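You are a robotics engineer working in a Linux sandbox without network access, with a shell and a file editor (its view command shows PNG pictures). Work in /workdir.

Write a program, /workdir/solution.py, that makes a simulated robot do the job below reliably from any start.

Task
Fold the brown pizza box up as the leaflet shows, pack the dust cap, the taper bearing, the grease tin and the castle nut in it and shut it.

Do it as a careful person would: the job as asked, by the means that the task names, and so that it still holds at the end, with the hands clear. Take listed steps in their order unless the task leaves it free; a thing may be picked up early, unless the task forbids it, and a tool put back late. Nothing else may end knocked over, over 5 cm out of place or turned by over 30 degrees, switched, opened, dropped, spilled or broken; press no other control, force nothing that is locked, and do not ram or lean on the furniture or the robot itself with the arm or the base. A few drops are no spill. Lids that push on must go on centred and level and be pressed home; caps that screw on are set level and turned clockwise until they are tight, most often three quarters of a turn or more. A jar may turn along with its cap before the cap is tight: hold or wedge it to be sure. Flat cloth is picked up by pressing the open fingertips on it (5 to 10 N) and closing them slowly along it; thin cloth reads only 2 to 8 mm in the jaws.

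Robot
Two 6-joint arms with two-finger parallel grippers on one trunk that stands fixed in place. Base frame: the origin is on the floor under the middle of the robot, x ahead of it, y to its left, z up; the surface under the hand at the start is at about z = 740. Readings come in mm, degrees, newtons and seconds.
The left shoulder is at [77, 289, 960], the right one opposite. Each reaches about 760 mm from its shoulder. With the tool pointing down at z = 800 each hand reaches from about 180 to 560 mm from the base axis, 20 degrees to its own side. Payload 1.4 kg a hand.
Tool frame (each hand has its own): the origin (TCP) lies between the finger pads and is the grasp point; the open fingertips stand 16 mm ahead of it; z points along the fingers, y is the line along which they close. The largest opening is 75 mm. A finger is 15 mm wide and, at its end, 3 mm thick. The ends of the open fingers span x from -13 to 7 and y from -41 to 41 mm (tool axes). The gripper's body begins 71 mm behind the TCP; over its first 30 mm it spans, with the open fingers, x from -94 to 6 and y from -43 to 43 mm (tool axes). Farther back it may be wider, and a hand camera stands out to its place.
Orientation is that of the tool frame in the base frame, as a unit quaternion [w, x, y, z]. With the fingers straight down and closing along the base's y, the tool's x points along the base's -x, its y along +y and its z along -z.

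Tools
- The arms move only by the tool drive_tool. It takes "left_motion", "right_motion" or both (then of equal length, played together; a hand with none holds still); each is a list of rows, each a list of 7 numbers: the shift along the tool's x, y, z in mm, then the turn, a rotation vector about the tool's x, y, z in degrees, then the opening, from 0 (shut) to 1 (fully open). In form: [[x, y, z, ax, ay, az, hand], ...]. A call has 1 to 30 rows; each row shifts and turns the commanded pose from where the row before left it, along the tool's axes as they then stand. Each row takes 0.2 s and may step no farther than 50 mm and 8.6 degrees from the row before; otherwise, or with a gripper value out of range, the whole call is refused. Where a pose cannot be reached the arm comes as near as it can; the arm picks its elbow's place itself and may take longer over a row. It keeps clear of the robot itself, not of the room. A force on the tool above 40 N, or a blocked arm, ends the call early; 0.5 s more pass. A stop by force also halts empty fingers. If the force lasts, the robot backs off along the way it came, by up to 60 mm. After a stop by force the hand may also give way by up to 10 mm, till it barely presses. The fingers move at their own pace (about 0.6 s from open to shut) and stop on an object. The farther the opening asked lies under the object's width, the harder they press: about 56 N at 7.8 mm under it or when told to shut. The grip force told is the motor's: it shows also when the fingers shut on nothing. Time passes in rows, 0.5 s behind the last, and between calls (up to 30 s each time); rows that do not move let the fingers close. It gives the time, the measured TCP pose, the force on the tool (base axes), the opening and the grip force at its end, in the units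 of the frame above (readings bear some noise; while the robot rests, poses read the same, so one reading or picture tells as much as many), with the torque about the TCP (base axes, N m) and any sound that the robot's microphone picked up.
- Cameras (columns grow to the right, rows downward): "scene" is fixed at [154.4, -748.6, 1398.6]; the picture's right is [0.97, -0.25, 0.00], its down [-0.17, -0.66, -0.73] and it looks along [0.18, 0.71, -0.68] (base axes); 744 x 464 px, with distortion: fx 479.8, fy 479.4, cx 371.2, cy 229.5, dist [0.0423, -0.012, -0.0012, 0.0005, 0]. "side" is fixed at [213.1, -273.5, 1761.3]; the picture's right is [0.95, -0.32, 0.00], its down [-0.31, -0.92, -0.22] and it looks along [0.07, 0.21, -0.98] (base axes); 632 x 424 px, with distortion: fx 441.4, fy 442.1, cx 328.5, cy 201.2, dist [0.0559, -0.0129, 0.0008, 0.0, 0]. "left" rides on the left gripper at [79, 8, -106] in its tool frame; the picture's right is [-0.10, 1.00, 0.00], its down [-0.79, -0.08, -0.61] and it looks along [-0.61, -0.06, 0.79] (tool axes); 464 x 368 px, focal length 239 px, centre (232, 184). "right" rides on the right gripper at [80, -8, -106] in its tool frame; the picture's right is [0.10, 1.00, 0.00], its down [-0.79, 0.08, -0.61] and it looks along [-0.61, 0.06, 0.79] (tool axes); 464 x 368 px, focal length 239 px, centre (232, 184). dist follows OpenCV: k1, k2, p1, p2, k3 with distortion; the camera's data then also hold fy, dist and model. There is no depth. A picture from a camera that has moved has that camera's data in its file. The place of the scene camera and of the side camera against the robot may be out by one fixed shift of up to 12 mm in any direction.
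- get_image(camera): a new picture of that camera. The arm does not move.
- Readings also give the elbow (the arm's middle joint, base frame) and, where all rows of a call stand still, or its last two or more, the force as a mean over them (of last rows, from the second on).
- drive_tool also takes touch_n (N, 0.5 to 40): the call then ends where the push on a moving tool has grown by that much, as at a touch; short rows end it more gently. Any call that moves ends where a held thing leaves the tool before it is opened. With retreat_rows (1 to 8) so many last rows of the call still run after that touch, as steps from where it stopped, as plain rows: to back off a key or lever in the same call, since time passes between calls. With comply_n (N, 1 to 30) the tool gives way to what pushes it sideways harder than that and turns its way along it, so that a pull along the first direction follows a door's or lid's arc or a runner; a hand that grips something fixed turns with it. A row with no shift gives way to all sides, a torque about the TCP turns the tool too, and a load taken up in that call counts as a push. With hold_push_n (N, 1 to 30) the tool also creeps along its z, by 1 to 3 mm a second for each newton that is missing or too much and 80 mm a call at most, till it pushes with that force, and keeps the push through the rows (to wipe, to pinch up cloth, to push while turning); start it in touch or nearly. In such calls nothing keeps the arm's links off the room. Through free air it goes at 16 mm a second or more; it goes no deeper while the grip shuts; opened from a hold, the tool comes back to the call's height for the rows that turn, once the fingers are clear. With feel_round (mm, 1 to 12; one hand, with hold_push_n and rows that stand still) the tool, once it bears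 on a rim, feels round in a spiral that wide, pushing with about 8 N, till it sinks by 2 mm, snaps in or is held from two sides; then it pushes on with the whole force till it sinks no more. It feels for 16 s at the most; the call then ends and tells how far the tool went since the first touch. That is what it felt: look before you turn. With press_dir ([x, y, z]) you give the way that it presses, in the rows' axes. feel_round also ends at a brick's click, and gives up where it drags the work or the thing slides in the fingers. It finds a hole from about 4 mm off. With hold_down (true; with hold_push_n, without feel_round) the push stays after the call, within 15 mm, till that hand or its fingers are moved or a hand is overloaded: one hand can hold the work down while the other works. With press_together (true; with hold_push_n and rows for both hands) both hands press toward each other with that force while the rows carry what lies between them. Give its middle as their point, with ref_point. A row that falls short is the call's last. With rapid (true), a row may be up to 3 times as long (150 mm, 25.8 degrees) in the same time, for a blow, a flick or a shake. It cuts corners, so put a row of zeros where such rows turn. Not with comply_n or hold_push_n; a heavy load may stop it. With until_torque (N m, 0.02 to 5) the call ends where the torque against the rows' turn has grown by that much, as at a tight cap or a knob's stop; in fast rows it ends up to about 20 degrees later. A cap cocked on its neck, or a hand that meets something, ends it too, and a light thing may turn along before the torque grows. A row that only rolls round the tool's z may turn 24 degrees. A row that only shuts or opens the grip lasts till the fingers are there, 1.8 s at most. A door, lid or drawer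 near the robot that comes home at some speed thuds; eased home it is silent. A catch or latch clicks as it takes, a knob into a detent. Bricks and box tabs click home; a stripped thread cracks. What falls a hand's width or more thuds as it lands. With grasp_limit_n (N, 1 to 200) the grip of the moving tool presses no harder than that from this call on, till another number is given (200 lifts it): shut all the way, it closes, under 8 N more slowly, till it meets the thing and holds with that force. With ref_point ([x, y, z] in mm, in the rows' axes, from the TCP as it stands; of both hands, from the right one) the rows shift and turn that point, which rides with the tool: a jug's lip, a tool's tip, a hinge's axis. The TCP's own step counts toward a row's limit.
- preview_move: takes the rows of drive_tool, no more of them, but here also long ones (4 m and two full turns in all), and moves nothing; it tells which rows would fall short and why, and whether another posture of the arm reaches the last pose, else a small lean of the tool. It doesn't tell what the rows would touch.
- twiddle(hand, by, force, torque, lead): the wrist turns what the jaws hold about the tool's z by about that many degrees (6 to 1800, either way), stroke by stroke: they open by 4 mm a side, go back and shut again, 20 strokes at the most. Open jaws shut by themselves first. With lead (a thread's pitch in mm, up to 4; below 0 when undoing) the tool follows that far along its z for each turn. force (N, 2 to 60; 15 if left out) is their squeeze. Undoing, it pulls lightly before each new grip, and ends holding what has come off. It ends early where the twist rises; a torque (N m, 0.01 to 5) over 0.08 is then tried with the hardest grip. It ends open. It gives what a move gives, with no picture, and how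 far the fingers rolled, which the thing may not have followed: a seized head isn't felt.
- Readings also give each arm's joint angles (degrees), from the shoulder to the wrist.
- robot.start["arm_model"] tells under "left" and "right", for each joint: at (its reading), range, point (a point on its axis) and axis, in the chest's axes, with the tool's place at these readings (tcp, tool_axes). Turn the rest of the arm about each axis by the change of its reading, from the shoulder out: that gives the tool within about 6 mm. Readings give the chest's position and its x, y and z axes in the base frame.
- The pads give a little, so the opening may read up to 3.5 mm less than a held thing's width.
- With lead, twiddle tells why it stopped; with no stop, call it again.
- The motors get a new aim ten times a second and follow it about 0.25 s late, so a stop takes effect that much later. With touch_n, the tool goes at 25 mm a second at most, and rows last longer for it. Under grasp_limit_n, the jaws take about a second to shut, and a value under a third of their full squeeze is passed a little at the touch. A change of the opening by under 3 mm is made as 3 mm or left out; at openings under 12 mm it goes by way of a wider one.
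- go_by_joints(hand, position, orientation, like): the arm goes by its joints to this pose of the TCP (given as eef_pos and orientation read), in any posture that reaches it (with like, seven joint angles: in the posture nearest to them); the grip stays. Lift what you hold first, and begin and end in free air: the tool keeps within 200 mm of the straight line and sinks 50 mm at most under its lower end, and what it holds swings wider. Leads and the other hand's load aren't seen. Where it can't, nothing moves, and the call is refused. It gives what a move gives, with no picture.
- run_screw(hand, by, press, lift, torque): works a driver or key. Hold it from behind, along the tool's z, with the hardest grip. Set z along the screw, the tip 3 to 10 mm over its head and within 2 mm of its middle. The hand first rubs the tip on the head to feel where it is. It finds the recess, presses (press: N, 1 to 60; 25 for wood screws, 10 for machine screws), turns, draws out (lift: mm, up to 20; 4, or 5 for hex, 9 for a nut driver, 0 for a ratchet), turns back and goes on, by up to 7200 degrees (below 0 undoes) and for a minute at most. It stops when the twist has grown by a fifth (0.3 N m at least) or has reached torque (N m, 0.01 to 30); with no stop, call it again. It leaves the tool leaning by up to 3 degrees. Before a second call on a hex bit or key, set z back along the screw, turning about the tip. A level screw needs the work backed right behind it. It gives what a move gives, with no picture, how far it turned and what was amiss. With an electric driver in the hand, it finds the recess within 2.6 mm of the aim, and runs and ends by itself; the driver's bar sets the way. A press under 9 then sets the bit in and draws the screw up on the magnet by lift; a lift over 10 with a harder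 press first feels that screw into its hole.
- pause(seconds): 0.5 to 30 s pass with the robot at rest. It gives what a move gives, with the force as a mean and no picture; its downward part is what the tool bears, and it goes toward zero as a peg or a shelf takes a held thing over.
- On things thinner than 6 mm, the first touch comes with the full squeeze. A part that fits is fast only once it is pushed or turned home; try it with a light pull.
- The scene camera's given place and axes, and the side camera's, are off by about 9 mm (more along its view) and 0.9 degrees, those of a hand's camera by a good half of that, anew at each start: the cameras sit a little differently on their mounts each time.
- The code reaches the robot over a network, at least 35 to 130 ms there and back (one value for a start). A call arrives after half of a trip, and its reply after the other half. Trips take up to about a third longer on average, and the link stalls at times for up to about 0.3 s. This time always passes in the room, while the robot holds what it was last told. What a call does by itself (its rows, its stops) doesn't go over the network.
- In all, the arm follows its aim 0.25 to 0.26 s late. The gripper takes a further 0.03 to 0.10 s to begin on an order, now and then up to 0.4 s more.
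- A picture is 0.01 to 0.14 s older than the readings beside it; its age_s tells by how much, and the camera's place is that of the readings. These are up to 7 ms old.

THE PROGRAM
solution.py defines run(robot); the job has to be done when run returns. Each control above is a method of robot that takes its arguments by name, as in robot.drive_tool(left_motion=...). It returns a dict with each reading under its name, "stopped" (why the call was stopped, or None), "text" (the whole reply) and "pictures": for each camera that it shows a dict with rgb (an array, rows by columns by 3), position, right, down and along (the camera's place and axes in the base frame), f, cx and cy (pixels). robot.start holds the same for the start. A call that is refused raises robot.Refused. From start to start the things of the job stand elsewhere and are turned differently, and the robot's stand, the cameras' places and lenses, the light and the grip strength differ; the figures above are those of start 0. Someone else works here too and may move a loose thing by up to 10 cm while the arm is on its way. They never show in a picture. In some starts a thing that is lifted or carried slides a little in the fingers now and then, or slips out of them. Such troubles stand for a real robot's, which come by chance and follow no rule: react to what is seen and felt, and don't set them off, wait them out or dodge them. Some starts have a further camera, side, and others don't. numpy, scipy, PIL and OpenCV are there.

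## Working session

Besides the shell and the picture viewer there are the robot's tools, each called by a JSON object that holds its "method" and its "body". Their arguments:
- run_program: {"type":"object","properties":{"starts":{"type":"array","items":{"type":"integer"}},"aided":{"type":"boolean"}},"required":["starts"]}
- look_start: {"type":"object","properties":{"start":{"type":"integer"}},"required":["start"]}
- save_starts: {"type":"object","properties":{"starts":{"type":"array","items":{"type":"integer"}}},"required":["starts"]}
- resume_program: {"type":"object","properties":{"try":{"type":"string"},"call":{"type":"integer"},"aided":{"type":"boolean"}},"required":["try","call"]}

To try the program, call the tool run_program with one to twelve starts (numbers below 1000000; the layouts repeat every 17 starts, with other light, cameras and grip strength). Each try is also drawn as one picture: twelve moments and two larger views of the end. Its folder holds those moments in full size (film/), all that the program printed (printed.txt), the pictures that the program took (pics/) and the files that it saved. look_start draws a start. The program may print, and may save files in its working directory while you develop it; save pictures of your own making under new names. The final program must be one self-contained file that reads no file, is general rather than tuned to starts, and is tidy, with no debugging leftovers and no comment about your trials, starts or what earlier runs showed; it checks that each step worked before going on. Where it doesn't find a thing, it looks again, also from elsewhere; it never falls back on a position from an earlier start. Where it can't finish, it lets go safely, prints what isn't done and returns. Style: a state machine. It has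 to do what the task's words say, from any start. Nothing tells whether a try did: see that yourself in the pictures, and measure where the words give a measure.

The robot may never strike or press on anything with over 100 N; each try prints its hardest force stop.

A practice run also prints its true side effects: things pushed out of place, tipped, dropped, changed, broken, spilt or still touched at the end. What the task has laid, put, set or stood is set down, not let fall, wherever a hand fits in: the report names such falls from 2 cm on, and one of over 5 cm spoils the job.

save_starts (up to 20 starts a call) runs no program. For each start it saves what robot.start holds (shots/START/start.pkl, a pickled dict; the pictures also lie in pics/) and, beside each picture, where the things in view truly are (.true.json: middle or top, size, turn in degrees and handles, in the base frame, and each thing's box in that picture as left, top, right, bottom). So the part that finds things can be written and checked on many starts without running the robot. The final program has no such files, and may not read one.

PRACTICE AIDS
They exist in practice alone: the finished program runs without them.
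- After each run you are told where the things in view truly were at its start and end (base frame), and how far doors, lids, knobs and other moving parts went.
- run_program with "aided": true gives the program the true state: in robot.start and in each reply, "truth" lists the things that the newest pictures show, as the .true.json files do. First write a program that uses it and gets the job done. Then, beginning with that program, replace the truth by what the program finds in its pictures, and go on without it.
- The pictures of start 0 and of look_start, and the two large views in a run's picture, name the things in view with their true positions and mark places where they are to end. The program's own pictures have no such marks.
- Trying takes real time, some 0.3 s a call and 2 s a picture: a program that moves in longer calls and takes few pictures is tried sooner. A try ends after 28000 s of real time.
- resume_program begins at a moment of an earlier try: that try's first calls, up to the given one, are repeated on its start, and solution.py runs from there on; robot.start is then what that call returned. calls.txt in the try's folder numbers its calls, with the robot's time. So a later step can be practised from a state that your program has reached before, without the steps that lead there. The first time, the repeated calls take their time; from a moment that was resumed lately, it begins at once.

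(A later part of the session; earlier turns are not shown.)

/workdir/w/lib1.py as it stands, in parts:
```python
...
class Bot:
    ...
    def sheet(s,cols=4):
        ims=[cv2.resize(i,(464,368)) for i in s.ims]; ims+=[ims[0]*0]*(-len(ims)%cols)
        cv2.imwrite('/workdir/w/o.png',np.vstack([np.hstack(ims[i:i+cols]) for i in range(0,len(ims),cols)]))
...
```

{"method": "run_program", "body": {"starts": [50,52,53,54,55,59,61,62]}}

```text
start 50: the program ran to its end; ended at 1445 s after 605 calls; force stops 0; side effects: none; picture: runs/098_start50/film.png
truly, at the start (base frame, mm): brown pizza box middle [404.0, -92.0, 741.0], turned -11.0 degrees; dust cap middle [307.0, -422.0, 749.0], turned 155.0 degrees; brown pizza box inside top [404.0, -90.0, 743.0], turned -11.0 degrees; taper bearing middle [512.0, -324.0, 749.0], turned -74.0 degrees; grease tin middle [447.0, 407.0, 749.0], turned -40.0 degrees; castle nut middle [385.0, 311.0, 749.0], turned 154.0 degrees; brown pizza box left back ear middle [319.0, 41.0, 741.0], turned to 0.0 degrees (shut 90.0, open 0.0); brown pizza box wall top middle [376.0, -233.0, 741.0], turned to -0.0 degrees (shut 90.0, open 0.0); brown pizza box front wall middle [382.0, -205.0, 741.0], turned to -0.0 degrees (shut 90.0, open 0.0); brown pizza box inner wall middle [371.0, -261.0, 741.0], turned to -0.0 degrees (shut 90.0, open 0.0); brown pizza box left lid wing middle [350.0, 151.0, 741.0], turned to 0.0 degrees (shut 90.0, open 0.0); brown pizza box left front ear middle [274.0, -184.0, 741.0], turned to -0.0 degrees (shut 90.0, open 0.0); brown pizza box back wall middle [426.0, 21.0, 741.0], turned to -0.0 degrees (shut 90.0, open 0.0); brown pizza box lid middle [447.0, 128.0, 741.0],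 turned to 0.0 degrees (shut 90.0, open 0.0); brown pizza box left side middle [296.0, -71.0, 741.0], turned to 0.0 degrees (shut 90.0, open 0.0); brown pizza box right front ear middle [489.0, -226.0, 741.0], turned to -0.0 degrees (shut 90.0, open 0.0)
truly, at the end (base frame, mm): brown pizza box middle [388.0, -56.0, 741.0], turned -2.0 degrees; dust cap middle [418.0, -89.0, 752.0], turned -60.0 degrees; brown pizza box inside top [388.0, -55.0, 743.0], turned -2.0 degrees; taper bearing middle [361.0, -94.0, 752.0], turned -36.0 degrees; grease tin middle [422.0, -21.0, 753.0], turned 173.0 degrees; castle nut middle [356.0, -20.0, 752.0], turned 102.0 degrees; brown pizza box wall top middle [384.0, -142.0, 793.0], turned to 90.0 degrees (shut 90.0, open 0.0); brown pizza box left front ear middle [330.0, -140.0, 767.0], turned to 89.6 degrees (shut 90.0, open 0.0); brown pizza box front wall middle [384.0, -145.0, 767.0], turned to 89.4 degrees (shut 90.0, open 0.0); brown pizza box inner wall middle [385.0, -138.0, 767.0], turned to 89.2 degrees (shut 90.0, open 0.0); brown pizza box lid flap middle [385.0, -134.0, 772.0], turned to 87.3 degrees (shut 90.0, open 0.0); brown pizza box right front ear middle [439.0, -144.0, 767.0], turned to 89.6 degrees (shut 90.0, open 0.0); brown pizza box left side middle [304.0, -53.0, 767.0], turned to 90.1 degrees (shut 90.0, open 0.0); brown pizza box left lid wing middle [309.0, -49.0, 773.0], turned to 90.8 degrees (shut 90.0, open 0.0); brown pizza box lid middle [388.0, -49.0, 793.0], turned to 92.3 degrees (shut 90.0, open 0.0); brown pizza box left back ear middle [336.0, 32.0, 767.0], turned to 89.5 degrees (shut 90.0, open 0.0)
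truly, parts that move: brown pizza box left back ear turns from 90 (shut) to 0 (open) degrees: 0 at the start, -69.4 to 151.8 on the way, 89.5 at the end; brown pizza box wall top turns from 90 (shut) to 0 (open) degrees: -0 at the start, -0 to 98.2 on the way, 90 at the end; brown pizza box front wall turns from 90 (shut) to 0 (open) degrees: -0 at the start, -0.5 to 90.5 on the way, 89.4 at the end; brown pizza box inner wall turns from 90 (shut) to 0 (open) degrees: -0 at the start, -0 to 100.3 on the way, 89.2 at the end; brown pizza box left lid wing turns from 90 (shut) to 0 (open) degrees: 0 at the start, 0 to 157.7 on the way, 90.8 at the end; brown pizza box left front ear turns from 90 (shut) to 0 (open) degrees: -0 at the start, -69.4 to 152.7 on the way, 89.6 at the end; brown pizza box back wall turns from 90 (shut) to 0 (open) degrees: -0 at the start, -2.2 to 90.5 on the way, 87.5 at the end; brown pizza box lid turns from 90 (shut) to 0 (open) degrees: 0 at the start, -1 to 92.3 on the way, 92.3 at the end
The box is folded, packed and shut.

start 52: the program ran to its end; ended at 1532 s after 636 calls; force stops 0; side effects: none; picture: runs/098_start52/film.png
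truly, at the start (base frame, mm): brown pizza box middle [509.0, 106.0, 741.0], turned -22.0 degrees; dust cap middle [426.0, -381.0, 749.0], turned 60.0 degrees; brown pizza box inside top [510.0, 108.0, 743.0], turned -22.0 degrees; taper bearing middle [372.0, -290.0, 749.0], turned -95.0 degrees; grease tin middle [276.0, 409.0, 749.0], turned -59.0 degrees; castle nut middle [406.0, 390.0, 749.0], turned 60.0 degrees; brown pizza box left front ear middle [364.0, 42.0, 741.0], turned to -0.0 degrees (shut 90.0, open 0.0); brown pizza box left side middle [408.0, 148.0, 741.0], turned to 0.0 degrees (shut 90.0, open 0.0); brown pizza box inner wall middle [444.0, -53.0, 741.0], turned to -0.0 degrees (shut 90.0, open 0.0); brown pizza box wall top middle [455.0, -27.0, 741.0], turned to -0.0 degrees (shut 90.0, open 0.0); brown pizza box front wall middle [466.0, 0.0, 741.0], turned to -0.0 degrees (shut 90.0, open 0.0); brown pizza box left back ear middle [451.0, 254.0, 741.0], turned to 0.0 degrees (shut 90.0, open 0.0); brown pizza box back wall middle [553.0, 213.0, 741.0], turned to -0.0 degrees (shut 90.0, open 0.0); brown pizza box right front ear middle [567.0, -42.0, 741.0], turned to -0.0 degrees (shut 90.0, open 0.0); brown pizza box left lid wing middle [504.0, 355.0, 741.0], turned to 0.0 degrees (shut 90.0, open 0.0); brown pizza box lid middle [594.0, 314.0, 741.0], turned to 0.0 degrees (shut 90.0, open 0.0)
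truly, at the end (base frame, mm): brown pizza box middle [396.0, -63.0, 741.0], turned -4.0 degrees; dust cap middle [426.0, -95.0, 752.0], turned -168.0 degrees; brown pizza box inside top [396.0, -61.0, 743.0], turned -4.0 degrees; taper bearing middle [363.0, -95.0, 752.0], turned -63.0 degrees; grease tin middle [434.0, -24.0, 753.0], turned 111.0 degrees; castle nut middle [368.0, -28.0, 752.0], turned -17.0 degrees; brown pizza box wall top middle [391.0, -149.0, 793.0], turned to 89.4 degrees (shut 90.0, open 0.0); brown pizza box left front ear middle [336.0, -145.0, 767.0], turned to 89.6 degrees (shut 90.0, open 0.0); brown pizza box front wall middle [391.0, -152.0, 767.0], turned to 89.4 degrees (shut 90.0, open 0.0); brown pizza box inner wall middle [391.0, -145.0, 767.0], turned to 89.8 degrees (shut 90.0, open 0.0); brown pizza box lid flap middle [391.0, -141.0, 769.0], turned to 86.6 degrees (shut 90.0, open 0.0); brown pizza box right front ear middle [445.0, -152.0, 767.0], turned to 89.6 degrees (shut 90.0, open 0.0); brown pizza box left side middle [313.0, -58.0, 767.0], turned to 90.2 degrees (shut 90.0, open 0.0); brown pizza box left lid wing middle [317.0, -54.0, 771.0], turned to 90.7 degrees (shut 90.0, open 0.0); brown pizza box lid middle [397.0, -56.0, 791.0], turned to 93.1 degrees (shut 90.0, open 0.0); brown pizza box left back ear middle [346.0, 26.0, 767.0], turned to 89.5 degrees (shut 90.0, open 0.0)
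truly, parts that move: brown pizza box left front ear turns from 90 (shut) to 0 (open) degrees: -0 at the start, -74.9 to 151.8 on the way, 89.6 at the end; brown pizza box left side turns from 90 (shut) to 0 (open) degrees: 0 at the start, 0 to 159.8 on the way, 90.2 at the end; brown pizza box inner wall turns from 90 (shut) to 0 (open) degrees: -0 at the start, -0 to 109.7 on the way, 89.8 at the end; brown pizza box wall top turns from 90 (shut) to 0 (open) degrees: -0 at the start, -0 to 98.2 on the way, 89.4 at the end; brown pizza box front wall turns from 90 (shut) to 0 (open) degrees: -0 at the start, -0.1 to 90.6 on the way, 89.4 at the end; brown pizza box left back ear turns from 90 (shut) to 0 (open) degrees: 0 at the start, -74.5 to 152.4 on the way, 89.5 at the end; brown pizza box back wall turns from 90 (shut) to 0 (open) degrees: -0 at the start, -2.2 to 90.5 on the way, 87.6 at the end; brown pizza box right front ear turns from 90 (shut) to 0 (open) degrees: -0 at the start, -76.1 to 147.7 on the way, 89.6 at the end
The box is folded, packed and shut.

start 53: the program ran to its end; ended at 1534 s after 639 calls; force stops 0; side effects: none; picture: runs/098_start53/film.png
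truly, at the start (base frame, mm): brown pizza box middle [309.0, 12.0, 741.0], turned 7.0 degrees; dust cap middle [198.0, -262.0, 749.0], turned -176.0 degrees; brown pizza box inside top [309.0, 13.0, 743.0], turned 7.0 degrees; taper bearing middle [291.0, -305.0, 749.0], turned -65.0 degrees; grease tin middle [280.0, 434.0, 749.0], turned 55.0 degrees; castle nut middle [410.0, 352.0, 749.0], turned 17.0 degrees; brown pizza box left front ear middle [214.0, -115.0, 741.0], turned to -0.0 degrees (shut 90.0, open 0.0); brown pizza box front wall middle [322.0, -102.0, 741.0], turned to -0.0 degrees (shut 90.0, open 0.0); brown pizza box wall top middle [326.0, -131.0, 741.0], turned to -0.0 degrees (shut 90.0, open 0.0); brown pizza box inner wall middle [329.0, -159.0, 741.0], turned to -0.0 degrees (shut 90.0, open 0.0); brown pizza box left side middle [200.0, -1.0, 741.0], turned to 0.0 degrees (shut 90.0, open 0.0); brown pizza box lid middle [283.0, 234.0, 741.0], turned to 0.0 degrees (shut 90.0, open 0.0); brown pizza box right lid wing middle [381.0, 249.0, 741.0], turned to 0.0 degrees (shut 90.0, open 0.0); brown pizza box back wall middle [296.0, 126.0, 741.0], turned to -0.0 degrees (shut 90.0, open 0.0); brown pizza box lid flap middle [270.0, 339.0, 741.0], turned to 0.0 degrees (shut 90.0, open 0.0); brown pizza box right back ear middle [404.0, 138.0, 741.0], turned to 0.0 degrees (shut 90.0, open 0.0)
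truly, at the end (base frame, mm): brown pizza box middle [391.0, -56.0, 741.0], turned -2.0 degrees; dust cap middle [423.0, -91.0, 752.0], turned -52.0 degrees; brown pizza box inside top [391.0, -54.0, 743.0], turned -2.0 degrees; taper bearing middle [360.0, -86.0, 752.0], turned -87.0 degrees; grease tin middle [430.0, -18.0, 753.0], turned -138.0 degrees; castle nut middle [363.0, -17.0, 752.0], turned -38.0 degrees; brown pizza box wall top middle [388.0, -142.0, 792.0], turned to 91.7 degrees (shut 90.0, open 0.0); brown pizza box left front ear middle [334.0, -140.0, 767.0], turned to 89.6 degrees (shut 90.0, open 0.0); brown pizza box front wall middle [388.0, -145.0, 767.0], turned to 89.5 degrees (shut 90.0, open 0.0); brown pizza box inner wall middle [388.0, -138.0, 767.0], turned to 87.5 degrees (shut 90.0, open 0.0); brown pizza box lid flap middle [388.0, -134.0, 770.0], turned to 86.7 degrees (shut 90.0, open 0.0); brown pizza box right front ear middle [443.0, -144.0, 767.0], turned to 89.6 degrees (shut 90.0, open 0.0); brown pizza box left side middle [307.0, -54.0, 767.0], turned to 90.5 degrees (shut 90.0, open 0.0); brown pizza box left lid wing middle [311.0, -50.0, 772.0], turned to 90.2 degrees (shut 90.0, open 0.0); brown pizza box lid middle [391.0, -49.0, 792.0], turned to 93.1 degrees (shut 90.0, open 0.0); brown pizza box left back ear middle [338.0, 31.0, 767.0], turned to 89.5 degrees (shut 90.0, open 0.0)
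truly, parts that move: brown pizza box left front ear turns from 90 (shut) to 0 (open) degrees: -0 at the start, -67.5 to 152 on the way, 89.6 at the end; brown pizza box front wall turns from 90 (shut) to 0 (open) degrees: -0 at the start, -0 to 90.6 on the way, 89.5 at the end; brown pizza box wall top turns from 90 (shut) to 0 (open) degrees: -0 at the start, -0 to 98.3 on the way, 91.7 at the end; brown pizza box inner wall turns from 90 (shut) to 0 (open) degrees: -0 at the start, -0 to 99 on the way, 87.5 at the end; brown pizza box left side turns from 90 (shut) to 0 (open) degrees: 0 at the start, 0 to 157.5 on the way, 90.5 at the end; brown pizza box lid turns from 90 (shut) to 0 (open) degrees: 0 at the start, -0.9 to 93.1 on the way, 93.1 at the end; brown pizza box right lid wing turns from 90 (shut) to 0 (open) degrees: 0 at the start, 0 to 157.8 on the way, 90.6 at the end; brown pizza box back wall turns from 90 (shut) to 0 (open) degrees: -0 at the start, -2.1 to 90.5 on the way, 87.6 at the end
packing: the dust cap is not in the jaws
The box is folded, packed and shut.

start 54: the program ran to its end; ended at 1617 s after 669 calls; force stops 0; side effects: none; picture: runs/098_start54/film.png
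truly, at the start (base frame, mm): brown pizza box middle [530.0, -97.0, 741.0], turned 21.0 degrees; dust cap middle [521.0, -421.0, 749.0], turned -79.0 degrees; brown pizza box inside top [530.0, -95.0, 743.0], turned 21.0 degrees; taper bearing middle [678.0, -329.0, 749.0], turned 164.0 degrees; grease tin middle [432.0, 371.0, 749.0], turned -6.0 degrees; castle nut middle [602.0, 299.0, 749.0], turned 162.0 degrees; brown pizza box left side middle [428.0, -136.0, 741.0], turned to 0.0 degrees (shut 90.0, open 0.0); brown pizza box left back ear middle [387.0, -30.0, 741.0], turned to 0.0 degrees (shut 90.0, open 0.0); brown pizza box left front ear middle [470.0, -243.0, 741.0], turned to -0.0 degrees (shut 90.0, open 0.0); brown pizza box left lid wing middle [356.0, 80.0, 741.0], turned to 0.0 degrees (shut 90.0, open 0.0); brown pizza box lid flap middle [412.0, 210.0, 741.0], turned to 0.0 degrees (shut 90.0, open 0.0); brown pizza box back wall middle [489.0, 10.0, 741.0], turned to -0.0 degrees (shut 90.0, open 0.0); brown pizza box front wall middle [572.0, -204.0, 741.0], turned to -0.0 degrees (shut 90.0, open 0.0); brown pizza box wall top middle [582.0, -231.0, 741.0], turned to -0.0 degrees (shut 90.0, open 0.0); brown pizza box inner wall middle [592.0, -257.0, 741.0], turned to -0.0 degrees (shut 90.0, open 0.0); brown pizza box lid middle [450.0, 113.0, 741.0], turned to 0.0 degrees (shut 90.0, open 0.0)
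truly, at the end (base frame, mm): brown pizza box middle [403.0, -63.0, 741.0], turned -3.0 degrees; dust cap middle [434.0, -98.0, 752.0], turned 23.0 degrees; brown pizza box inside top [403.0, -62.0, 743.0], turned -3.0 degrees; taper bearing middle [372.0, -94.0, 752.0], turned -160.0 degrees; grease tin middle [438.0, -30.0, 753.0], turned -149.0 degrees; castle nut middle [376.0, -28.0, 752.0], turned 102.0 degrees; brown pizza box wall top middle [398.0, -149.0, 792.0], turned to 91.0 degrees (shut 90.0, open 0.0); brown pizza box left front ear middle [343.0, -146.0, 767.0], turned to 89.6 degrees (shut 90.0, open 0.0); brown pizza box front wall middle [397.0, -153.0, 767.0], turned to 89.4 degrees (shut 90.0, open 0.0); brown pizza box lid flap middle [398.0, -141.0, 772.0], turned to 87.4 degrees (shut 90.0, open 0.0); brown pizza box inner wall middle [398.0, -145.0, 767.0], turned to 88.2 degrees (shut 90.0, open 0.0); brown pizza box right front ear middle [452.0, -152.0, 767.0], turned to 89.6 degrees (shut 90.0, open 0.0); brown pizza box left lid wing middle [323.0, -55.0, 773.0], turned to 89.3 degrees (shut 90.0, open 0.0); brown pizza box left side middle [319.0, -58.0, 767.0], turned to 90.2 degrees (shut 90.0, open 0.0); brown pizza box lid middle [403.0, -56.0, 793.0], turned to 92.2 degrees (shut 90.0, open 0.0); brown pizza box left back ear middle [353.0, 26.0, 767.0], turned to 89.5 degrees (shut 90.0, open 0.0)
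truly, parts that move: brown pizza box left side turns from 90 (shut) to 0 (open) degrees: 0 at the start, 0 to 159.2 on the way, 90.2 at the end; brown pizza box left back ear turns from 90 (shut) to 0 (open) degrees: 0 at the start, -72.9 to 152.2 on the way, 89.5 at the end; brown pizza box left front ear turns from 90 (shut) to 0 (open) degrees: -0 at the start, -72.9 to 152.2 on the way, 89.6 at the end; brown pizza box left lid wing turns from 90 (shut) to 0 (open) degrees: 0 at the start, 0 to 154.9 on the way, 89.3 at the end; brown pizza box lid flap turns from 90 (shut) to 0 (open) degrees: 0 at the start, -17.1 to 110.4 on the way, 87.4 at the end; brown pizza box back wall turns from 90 (shut) to 0 (open) degrees: -0 at the start, -2.2 to 90.5 on the way, 87.5 at the end; brown pizza box front wall turns from 90 (shut) to 0 (open) degrees: -0 at the start, -0.1 to 90.5 on the way, 89.4 at the end; brown pizza box wall top turns from 90 (shut) to 0 (open) degrees: -0 at the start, -0 to 98.2 on the way, 91 at the end
The box is folded, packed and shut.

start 55: the program ran to its end; ended at 1681 s after 705 calls; force stops 0; side effects: none; picture: runs/098_start55/film.png
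truly, at the start (base frame, mm): brown pizza box middle [456.0, -7.0, 741.0], turned -154.0 degrees; dust cap middle [431.0, -377.0, 749.0], turned -32.0 degrees; brown pizza box inside top [457.0, -8.0, 743.0], turned -154.0 degrees; taper bearing middle [329.0, -306.0, 749.0], turned -135.0 degrees; grease tin middle [431.0, 392.0, 749.0], turned -56.0 degrees; castle nut middle [329.0, 240.0, 749.0], turned 177.0 degrees; brown pizza box right front ear middle [307.0, 49.0, 741.0], turned to -0.0 degrees (shut 90.0, open 0.0); brown pizza box inner wall middle [381.0, 148.0, 741.0], turned to 0.0 degrees (shut 90.0, open 0.0); brown pizza box wall top middle [393.0, 123.0, 741.0], turned to -0.0 degrees (shut 90.0, open 0.0); brown pizza box front wall middle [406.0, 97.0, 741.0], turned to -0.0 degrees (shut 90.0, open 0.0); brown pizza box right side middle [357.0, -55.0, 741.0], turned to 0.0 degrees (shut 90.0, open 0.0); brown pizza box left front ear middle [504.0, 144.0, 741.0], turned to -0.0 degrees (shut 90.0, open 0.0); brown pizza box right back ear middle [407.0, -157.0, 741.0], turned to 0.0 degrees (shut 90.0, open 0.0); brown pizza box left side middle [555.0, 41.0, 741.0], turned to 0.0 degrees (shut 90.0, open 0.0); brown pizza box right lid wing middle [466.0, -255.0, 741.0], turned to 0.0 degrees (shut 90.0, open 0.0); brown pizza box back wall middle [506.0, -110.0, 741.0], turned to -0.0 degrees (shut 90.0, open 0.0)
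truly, at the end (base frame, mm): brown pizza box middle [377.0, 57.0, 741.0], turned -178.0 degrees; dust cap middle [408.0, 22.0, 752.0], turned -133.0 degrees; brown pizza box inside top [377.0, 55.0, 743.0], turned -178.0 degrees; taper bearing middle [346.0, 19.0, 752.0], turned -133.0 degrees; grease tin middle [409.0, 90.0, 753.0], turned 169.0 degrees; castle nut middle [342.0, 88.0, 752.0], turned 152.0 degrees; brown pizza box wall top middle [375.0, 143.0, 793.0], turned to 89.6 degrees (shut 90.0, open 0.0); brown pizza box right front ear middle [320.0, 141.0, 767.0], turned to 89.6 degrees (shut 90.0, open 0.0); brown pizza box front wall middle [374.0, 146.0, 767.0], turned to 89.4 degrees (shut 90.0, open 0.0); brown pizza box lid flap middle [375.0, 134.0, 773.0], turned to 87.5 degrees (shut 90.0, open 0.0); brown pizza box inner wall middle [375.0, 139.0, 767.0], turned to 89.6 degrees (shut 90.0, open 0.0); brown pizza box left front ear middle [429.0, 144.0, 767.0], turned to 89.6 degrees (shut 90.0, open 0.0); brown pizza box right lid wing middle [298.0, 51.0, 773.0], turned to 90.5 degrees (shut 90.0, open 0.0); brown pizza box right side middle [293.0, 54.0, 767.0], turned to 90.8 degrees (shut 90.0, open 0.0); brown pizza box lid middle [377.0, 49.0, 793.0], turned to 92.1 degrees (shut 90.0, open 0.0); brown pizza box right back ear middle [324.0, -31.0, 767.0], turned to 89.5 degrees (shut 90.0, open 0.0)
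truly, parts that move: brown pizza box right front ear turns from 90 (shut) to 0 (open) degrees: -0 at the start, -71.2 to 152.1 on the way, 89.6 at the end; brown pizza box inner wall turns from 90 (shut) to 0 (open) degrees: 0 at the start, 0 to 99.7 on the way, 89.6 at the end; brown pizza box wall top turns from 90 (shut) to 0 (open) degrees: -0 at the start, -0 to 98.3 on the way, 89.6 at the end; brown pizza box front wall turns from 90 (shut) to 0 (open) degrees: -0 at the start, -1.4 to 90.6 on the way, 89.4 at the end; brown pizza box right side turns from 90 (shut) to 0 (open) degrees: 0 at the start, 0 to 158.6 on the way, 90.8 at the end; brown pizza box left front ear turns from 90 (shut) to 0 (open) degrees: -0 at the start, -75.9 to 149.4 on the way, 89.6 at the end; brown pizza box right back ear turns from 90 (shut) to 0 (open) degrees: 0 at the start, -71.1 to 151.8 on the way, 89.5 at the end; brown pizza box left side turns from 90 (shut) to 0 (open) degrees: 0 at the start, 0 to 160.1 on the way, 90 at the end
clearing: the dust cap is not in the jaws
packing: stopped in row 2 (right hand): the held thing left the tool; the commanded pose is now the measured one
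The box is folded, packed and shut.

start 59: the program ran to its end; ended at 1583 s after 648 calls; force stops 0; side effects: none; picture: runs/098_start59/film.png
truly, at the start (base frame, mm): brown pizza box middle [310.0, 134.0, 741.0], turned 6.0 degrees; dust cap middle [244.0, -224.0, 749.0], turned -77.0 degrees; brown pizza box inside top [310.0, 135.0, 743.0], turned 6.0 degrees; taper bearing middle [537.0, -282.0, 749.0], turned 155.0 degrees; grease tin middle [256.0, 552.0, 749.0], turned -93.0 degrees; castle nut middle [469.0, 321.0, 749.0], turned 14.0 degrees; brown pizza box wall top middle [325.0, -9.0, 741.0], turned to -0.0 degrees (shut 90.0, open 0.0); brown pizza box inner wall middle [329.0, -37.0, 741.0], turned to -0.0 degrees (shut 90.0, open 0.0); brown pizza box left front ear middle [214.0, 8.0, 741.0], turned to -0.0 degrees (shut 90.0, open 0.0); brown pizza box front wall middle [322.0, 20.0, 741.0], turned to -0.0 degrees (shut 90.0, open 0.0); brown pizza box back wall middle [298.0, 248.0, 741.0], turned to -0.0 degrees (shut 90.0, open 0.0); brown pizza box right back ear middle [407.0, 259.0, 741.0], turned to 0.0 degrees (shut 90.0, open 0.0); brown pizza box lid middle [286.0, 357.0, 741.0], turned to 0.0 degrees (shut 90.0, open 0.0); brown pizza box right lid wing middle [384.0, 371.0, 741.0], turned to 0.0 degrees (shut 90.0, open 0.0); brown pizza box left side middle [201.0, 122.0, 741.0], turned to 0.0 degrees (shut 90.0, open 0.0); brown pizza box right front ear middle [431.0, 31.0, 741.0], turned to -0.0 degrees (shut 90.0, open 0.0)
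truly, at the end (base frame, mm): brown pizza box middle [389.0, -61.0, 741.0], turned -3.0 degrees; dust cap middle [423.0, -96.0, 752.0], turned 50.0 degrees; brown pizza box inside top [389.0, -59.0, 743.0], turned -3.0 degrees; taper bearing middle [356.0, -91.0, 752.0], turned 97.0 degrees; grease tin middle [427.0, -19.0, 753.0], turned 68.0 degrees; castle nut middle [360.0, -19.0, 752.0], turned -33.0 degrees; brown pizza box wall top middle [384.0, -147.0, 793.0], turned to 89.0 degrees (shut 90.0, open 0.0); brown pizza box left front ear middle [330.0, -144.0, 767.0], turned to 89.6 degrees (shut 90.0, open 0.0); brown pizza box front wall middle [384.0, -150.0, 767.0], turned to 89.4 degrees (shut 90.0, open 0.0); brown pizza box lid flap middle [385.0, -139.0, 773.0], turned to 87.7 degrees (shut 90.0, open 0.0); brown pizza box inner wall middle [385.0, -143.0, 767.0], turned to 90.2 degrees (shut 90.0, open 0.0); brown pizza box right front ear middle [439.0, -149.0, 767.0], turned to 89.6 degrees (shut 90.0, open 0.0); brown pizza box left lid wing middle [310.0, -53.0, 774.0], turned to 90.1 degrees (shut 90.0, open 0.0); brown pizza box left side middle [305.0, -57.0, 767.0], turned to 90.5 degrees (shut 90.0, open 0.0); brown pizza box lid middle [389.0, -54.0, 793.0], turned to 91.9 degrees (shut 90.0, open 0.0); brown pizza box left back ear middle [338.0, 28.0, 767.0], turned to 89.5 degrees (shut 90.0, open 0.0)
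truly, parts that move: brown pizza box wall top turns from 90 (shut) to 0 (open) degrees: -0 at the start, -0.1 to 98.4 on the way, 89 at the end; brown pizza box inner wall turns from 90 (shut) to 0 (open) degrees: -0 at the start, -0 to 114.3 on the way, 90.2 at the end; brown pizza box left front ear turns from 90 (shut) to 0 (open) degrees: -0 at the start, -71.1 to 151.9 on the way, 89.6 at the end; brown pizza box front wall turns from 90 (shut) to 0 (open) degrees: -0 at the start, -1 to 90.6 on the way, 89.4 at the end; brown pizza box back wall turns from 90 (shut) to 0 (open) degrees: -0 at the start, -2.2 to 90.5 on the way, 87.5 at the end; brown pizza box right back ear turns from 90 (shut) to 0 (open) degrees: 0 at the start, -75.7 to 148.9 on the way, 89.5 at the end; brown pizza box lid turns from 90 (shut) to 0 (open) degrees: 0 at the start, -1 to 91.9 on the way, 91.9 at the end; brown pizza box right lid wing turns from 90 (shut) to 0 (open) degrees: 0 at the start, 0 to 157.6 on the way, 90.4 at the end
The box is folded, packed and shut.

start 61: the program ran to its end; ended at 1463 s after 622 calls; force stops 0; side effects: none; picture: runs/098_start61/film.png
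truly, at the start (base frame, mm): brown pizza box middle [290.0, -5.0, 741.0], turned 18.0 degrees; dust cap middle [380.0, -444.0, 749.0], turned 38.0 degrees; brown pizza box inside top [290.0, -3.0, 743.0], turned 18.0 degrees; taper bearing middle [220.0, -367.0, 749.0], turned -127.0 degrees; grease tin middle [408.0, 328.0, 749.0], turned 16.0 degrees; castle nut middle [522.0, 99.0, 749.0], turned 3.0 degrees; brown pizza box inner wall middle [343.0, -169.0, 741.0], turned to -0.0 degrees (shut 90.0, open 0.0); brown pizza box wall top middle [334.0, -141.0, 741.0], turned to -0.0 degrees (shut 90.0, open 0.0); brown pizza box front wall middle [325.0, -114.0, 741.0], turned to -0.0 degrees (shut 90.0, open 0.0); brown pizza box right front ear middle [430.0, -80.0, 741.0], turned to -0.0 degrees (shut 90.0, open 0.0); brown pizza box left front ear middle [221.0, -148.0, 741.0], turned to -0.0 degrees (shut 90.0, open 0.0); brown pizza box back wall middle [255.0, 104.0, 741.0], turned to -0.0 degrees (shut 90.0, open 0.0); brown pizza box right back ear middle [359.0, 138.0, 741.0], turned to 0.0 degrees (shut 90.0, open 0.0); brown pizza box left back ear middle [151.0, 70.0, 741.0], turned to 0.0 degrees (shut 90.0, open 0.0); brown pizza box right side middle [394.0, 29.0, 741.0], turned to -0.0 degrees (shut 90.0, open 0.0); brown pizza box left side middle [186.0, -39.0, 741.0], turned to -0.0 degrees (shut 90.0, open 0.0)
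truly, at the end (base frame, mm): brown pizza box middle [383.0, -65.0, 741.0], turned -4.0 degrees; brown pizza box inside top [383.0, -63.0, 743.0], turned -4.0 degrees; taper bearing middle [354.0, -92.0, 752.0], turned -55.0 degrees; grease tin middle [424.0, -29.0, 753.0], turned -122.0 degrees; castle nut middle [357.0, -27.0, 752.0], turned -18.0 degrees; brown pizza box wall top middle [378.0, -151.0, 792.0], turned to 92.7 degrees (shut 90.0, open 0.0); brown pizza box left front ear middle [323.0, -147.0, 767.0], turned to 89.6 degrees (shut 90.0, open 0.0); brown pizza box front wall middle [378.0, -154.0, 767.0], turned to 89.5 degrees (shut 90.0, open 0.0); brown pizza box inner wall middle [378.0, -147.0, 767.0], turned to 86.5 degrees (shut 90.0, open 0.0); brown pizza box lid flap middle [378.0, -142.0, 772.0], turned to 87.2 degrees (shut 90.0, open 0.0); brown pizza box right front ear middle [432.0, -154.0, 767.0], turned to 89.6 degrees (shut 90.0, open 0.0); brown pizza box left side middle [299.0, -59.0, 767.0], turned to 90.0 degrees (shut 90.0, open 0.0); brown pizza box left lid wing middle [304.0, -56.0, 773.0], turned to 90.0 degrees (shut 90.0, open 0.0); brown pizza box lid middle [384.0, -58.0, 793.0], turned to 92.4 degrees (shut 90.0, open 0.0); brown pizza box left back ear middle [333.0, 25.0, 767.0], turned to 89.5 degrees (shut 90.0, open 0.0); brown pizza box back wall middle [389.0, 25.0, 767.0], turned to 87.5 degrees (shut 90.0, open 0.0)
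truly, parts that move: brown pizza box inner wall turns from 90 (shut) to 0 (open) degrees: -0 at the start, -0 to 100.3 on the way, 86.5 at the end; brown pizza box wall top turns from 90 (shut) to 0 (open) degrees: -0 at the start, -0 to 98.2 on the way, 92.7 at the end; brown pizza box front wall turns from 90 (shut) to 0 (open) degrees: -0 at the start, -0 to 90.6 on the way, 89.5 at the end; brown pizza box right front ear turns from 90 (shut) to 0 (open) degrees: -0 at the start, -75.4 to 152.3 on the way, 89.6 at the end; brown pizza box left front ear turns from 90 (shut) to 0 (open) degrees: -0 at the start, -74.1 to 151.6 on the way, 89.6 at the end; brown pizza box back wall turns from 90 (shut) to 0 (open) degrees: -0 at the start, -2.2 to 90.5 on the way, 87.5 at the end; brown pizza box right back ear turns from 90 (shut) to 0 (open) degrees: 0 at the start, -75.4 to 148.1 on the way, 89.5 at the end; brown pizza box left back ear turns from 90 (shut) to 0 (open) degrees: 0 at the start, -74 to 152.4 on the way, 89.5 at the end
clearing: the castle nut is not in the jaws
The box is folded, packed and shut.

start 62: the program ran to its end; ended at 1645 s after 681 calls; force stops 0; side effects: none; picture: runs/098_start62/film.png
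truly, at the start (base frame, mm): brown pizza box middle [508.0, -46.0, 741.0], turned -167.0 degrees; dust cap middle [365.0, -376.0, 749.0], turned 57.0 degrees; brown pizza box inside top [508.0, -48.0, 743.0], turned -167.0 degrees; taper bearing middle [600.0, -443.0, 749.0], turned -81.0 degrees; grease tin middle [396.0, 357.0, 749.0], turned -97.0 degrees; castle nut middle [314.0, 253.0, 749.0], turned -46.0 degrees; brown pizza box right back ear middle [427.0, -182.0, 741.0], turned to 0.0 degrees (shut 90.0, open 0.0); brown pizza box right side middle [401.0, -71.0, 741.0], turned to 0.0 degrees (shut 90.0, open 0.0); brown pizza box right lid wing middle [462.0, -290.0, 741.0], turned to 0.0 degrees (shut 90.0, open 0.0); brown pizza box right front ear middle [375.0, 42.0, 741.0], turned to -0.0 degrees (shut 90.0, open 0.0); brown pizza box back wall middle [533.0, -158.0, 741.0], turned to -0.0 degrees (shut 90.0, open 0.0); brown pizza box lid middle [558.0, -265.0, 741.0], turned to 0.0 degrees (shut 90.0, open 0.0); brown pizza box wall top middle [476.0, 94.0, 741.0], turned to -0.0 degrees (shut 90.0, open 0.0); brown pizza box inner wall middle [469.0, 122.0, 741.0], turned to 0.0 degrees (shut 90.0, open 0.0); brown pizza box front wall middle [482.0, 66.0, 741.0], turned to -0.0 degrees (shut 90.0, open 0.0); brown pizza box lid flap middle [581.0, -367.0, 741.0], turned to 0.0 degrees (shut 90.0, open 0.0)
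truly, at the end (base frame, mm): brown pizza box middle [387.0, 67.0, 741.0], turned -176.0 degrees; dust cap middle [424.0, 36.0, 752.0], turned -156.0 degrees; brown pizza box inside top [387.0, 65.0, 743.0], turned -176.0 degrees; taper bearing middle [360.0, 33.0, 752.0], turned -21.0 degrees; grease tin middle [417.0, 101.0, 753.0], turned 136.0 degrees; castle nut middle [353.0, 96.0, 752.0], turned -62.0 degrees; brown pizza box wall top middle [381.0, 153.0, 792.0], turned to 90.9 degrees (shut 90.0, open 0.0); brown pizza box right front ear middle [326.0, 149.0, 767.0], turned to 89.6 degrees (shut 90.0, open 0.0); brown pizza box front wall middle [381.0, 156.0, 767.0], turned to 89.4 degrees (shut 90.0, open 0.0); brown pizza box inner wall middle [381.0, 149.0, 767.0], turned to 88.4 degrees (shut 90.0, open 0.0); brown pizza box lid flap middle [381.0, 144.0, 769.0], turned to 86.5 degrees (shut 90.0, open 0.0); brown pizza box left front ear middle [435.0, 156.0, 767.0], turned to 89.6 degrees (shut 90.0, open 0.0); brown pizza box right side middle [303.0, 61.0, 767.0], turned to 90.4 degrees (shut 90.0, open 0.0); brown pizza box right lid wing middle [308.0, 57.0, 771.0], turned to 89.9 degrees (shut 90.0, open 0.0); brown pizza box lid middle [387.0, 60.0, 791.0], turned to 93.2 degrees (shut 90.0, open 0.0); brown pizza box right back ear middle [338.0, -23.0, 767.0], turned to 89.5 degrees (shut 90.0, open 0.0)
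truly, parts that move: brown pizza box right back ear turns from 90 (shut) to 0 (open) degrees: 0 at the start, -72 to 152 on the way, 89.5 at the end; brown pizza box right side turns from 90 (shut) to 0 (open) degrees: 0 at the start, 0 to 158.9 on the way, 90.4 at the end; brown pizza box right lid wing turns from 90 (shut) to 0 (open) degrees: 0 at the start, -0.2 to 155.5 on the way, 89.9 at the end; brown pizza box right front ear turns from 90 (shut) to 0 (open) degrees: -0 at the start, -72.1 to 151.5 on the way, 89.6 at the end; brown pizza box back wall turns from 90 (shut) to 0 (open) degrees: -0 at the start, -2.2 to 90.5 on the way, 87.6 at the end; brown pizza box lid turns from 90 (shut) to 0 (open) degrees: 0 at the start, -0.9 to 93.2 on the way, 93.2 at the end; brown pizza box wall top turns from 90 (shut) to 0 (open) degrees: -0 at the start, -0.1 to 98.3 on the way, 90.9 at the end; brown pizza box inner wall turns from 90 (shut) to 0 (open) degrees: 0 at the start, 0 to 99.7 on the way, 88.4 at the end
The box is folded, packed and shut.
```

```bash
cd /workdir; ls runs/098_start61/pics | tail -24; ls runs/098_start61/film
```

```text
634_left.json
634_left.png
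636_left.json
636_left.png
638_left.json
638_left.png
641_right.json
641_right.png
661_left.json
661_left.png
663_left.json
663_left.png
666_right.json
666_right.png
668_right.json
668_right.png
676_right.json
676_right.png
678_right.json
678_right.png
681_left.json
681_left.png
683_left.json
683_left.png
00_0s.png
01_46s.png
02_86s.png
03_143s.png
04_229s.png
05_327s.png
06_515s.png
07_685s.png
08_851s.png
09_1051s.png
10_1230s.png
11_1463s.png
```

View /workdir/runs/098_start61/film.png

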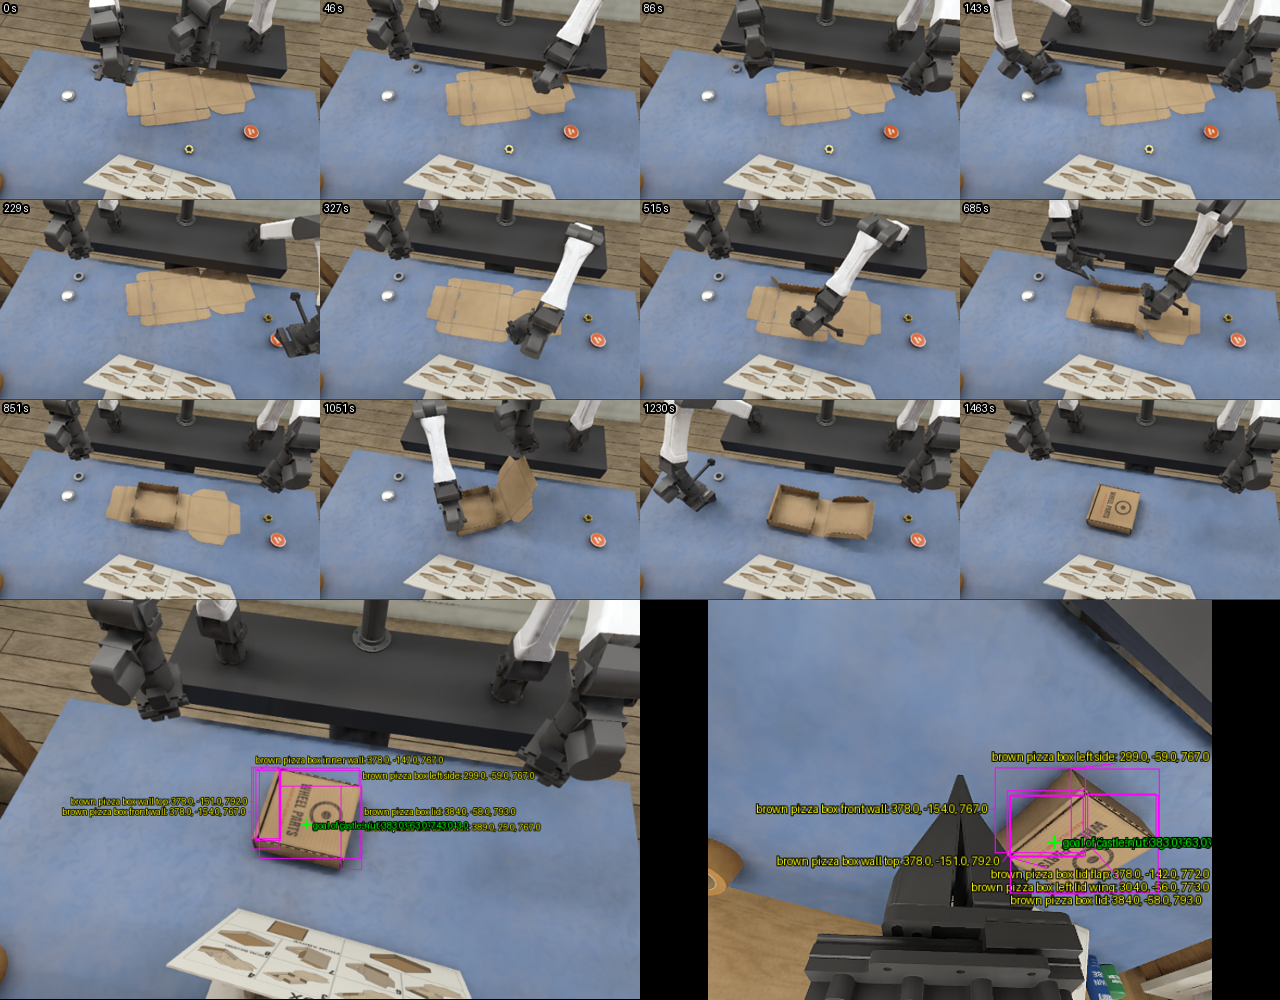

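```bash
cd /workdir; cat > w/sheet.py <<'EOF'
"""python3 w/sheet.py RUN : the pictures before shutting and the last ones, for each start"""
import sys,glob,cv2,numpy as np
rows=[]
for d in sorted(glob.glob(f'/workdir/runs/{sys.argv[1]}_start*')):
    P=sorted(glob.glob(d+'/pics/*.png'),key=lambda p:int(p.split('/')[-1].split('_')[0]))
    ims=[cv2.resize(cv2.imread(P[i]),(300,238)) for i in(-12,-10,-9,-1)]
    cv2.putText(ims[0],d[-7:],(4,20),0,.7,(0,255,255),2); rows.append(np.hstack(ims))
for k in range(0,len(rows),4): cv2.imwrite(f'/tmp/sheet{k//4}.png',np.vstack(rows[k:k+4]))
EOF
python3 w/sheet.py 098
```

```text
(no output)
```

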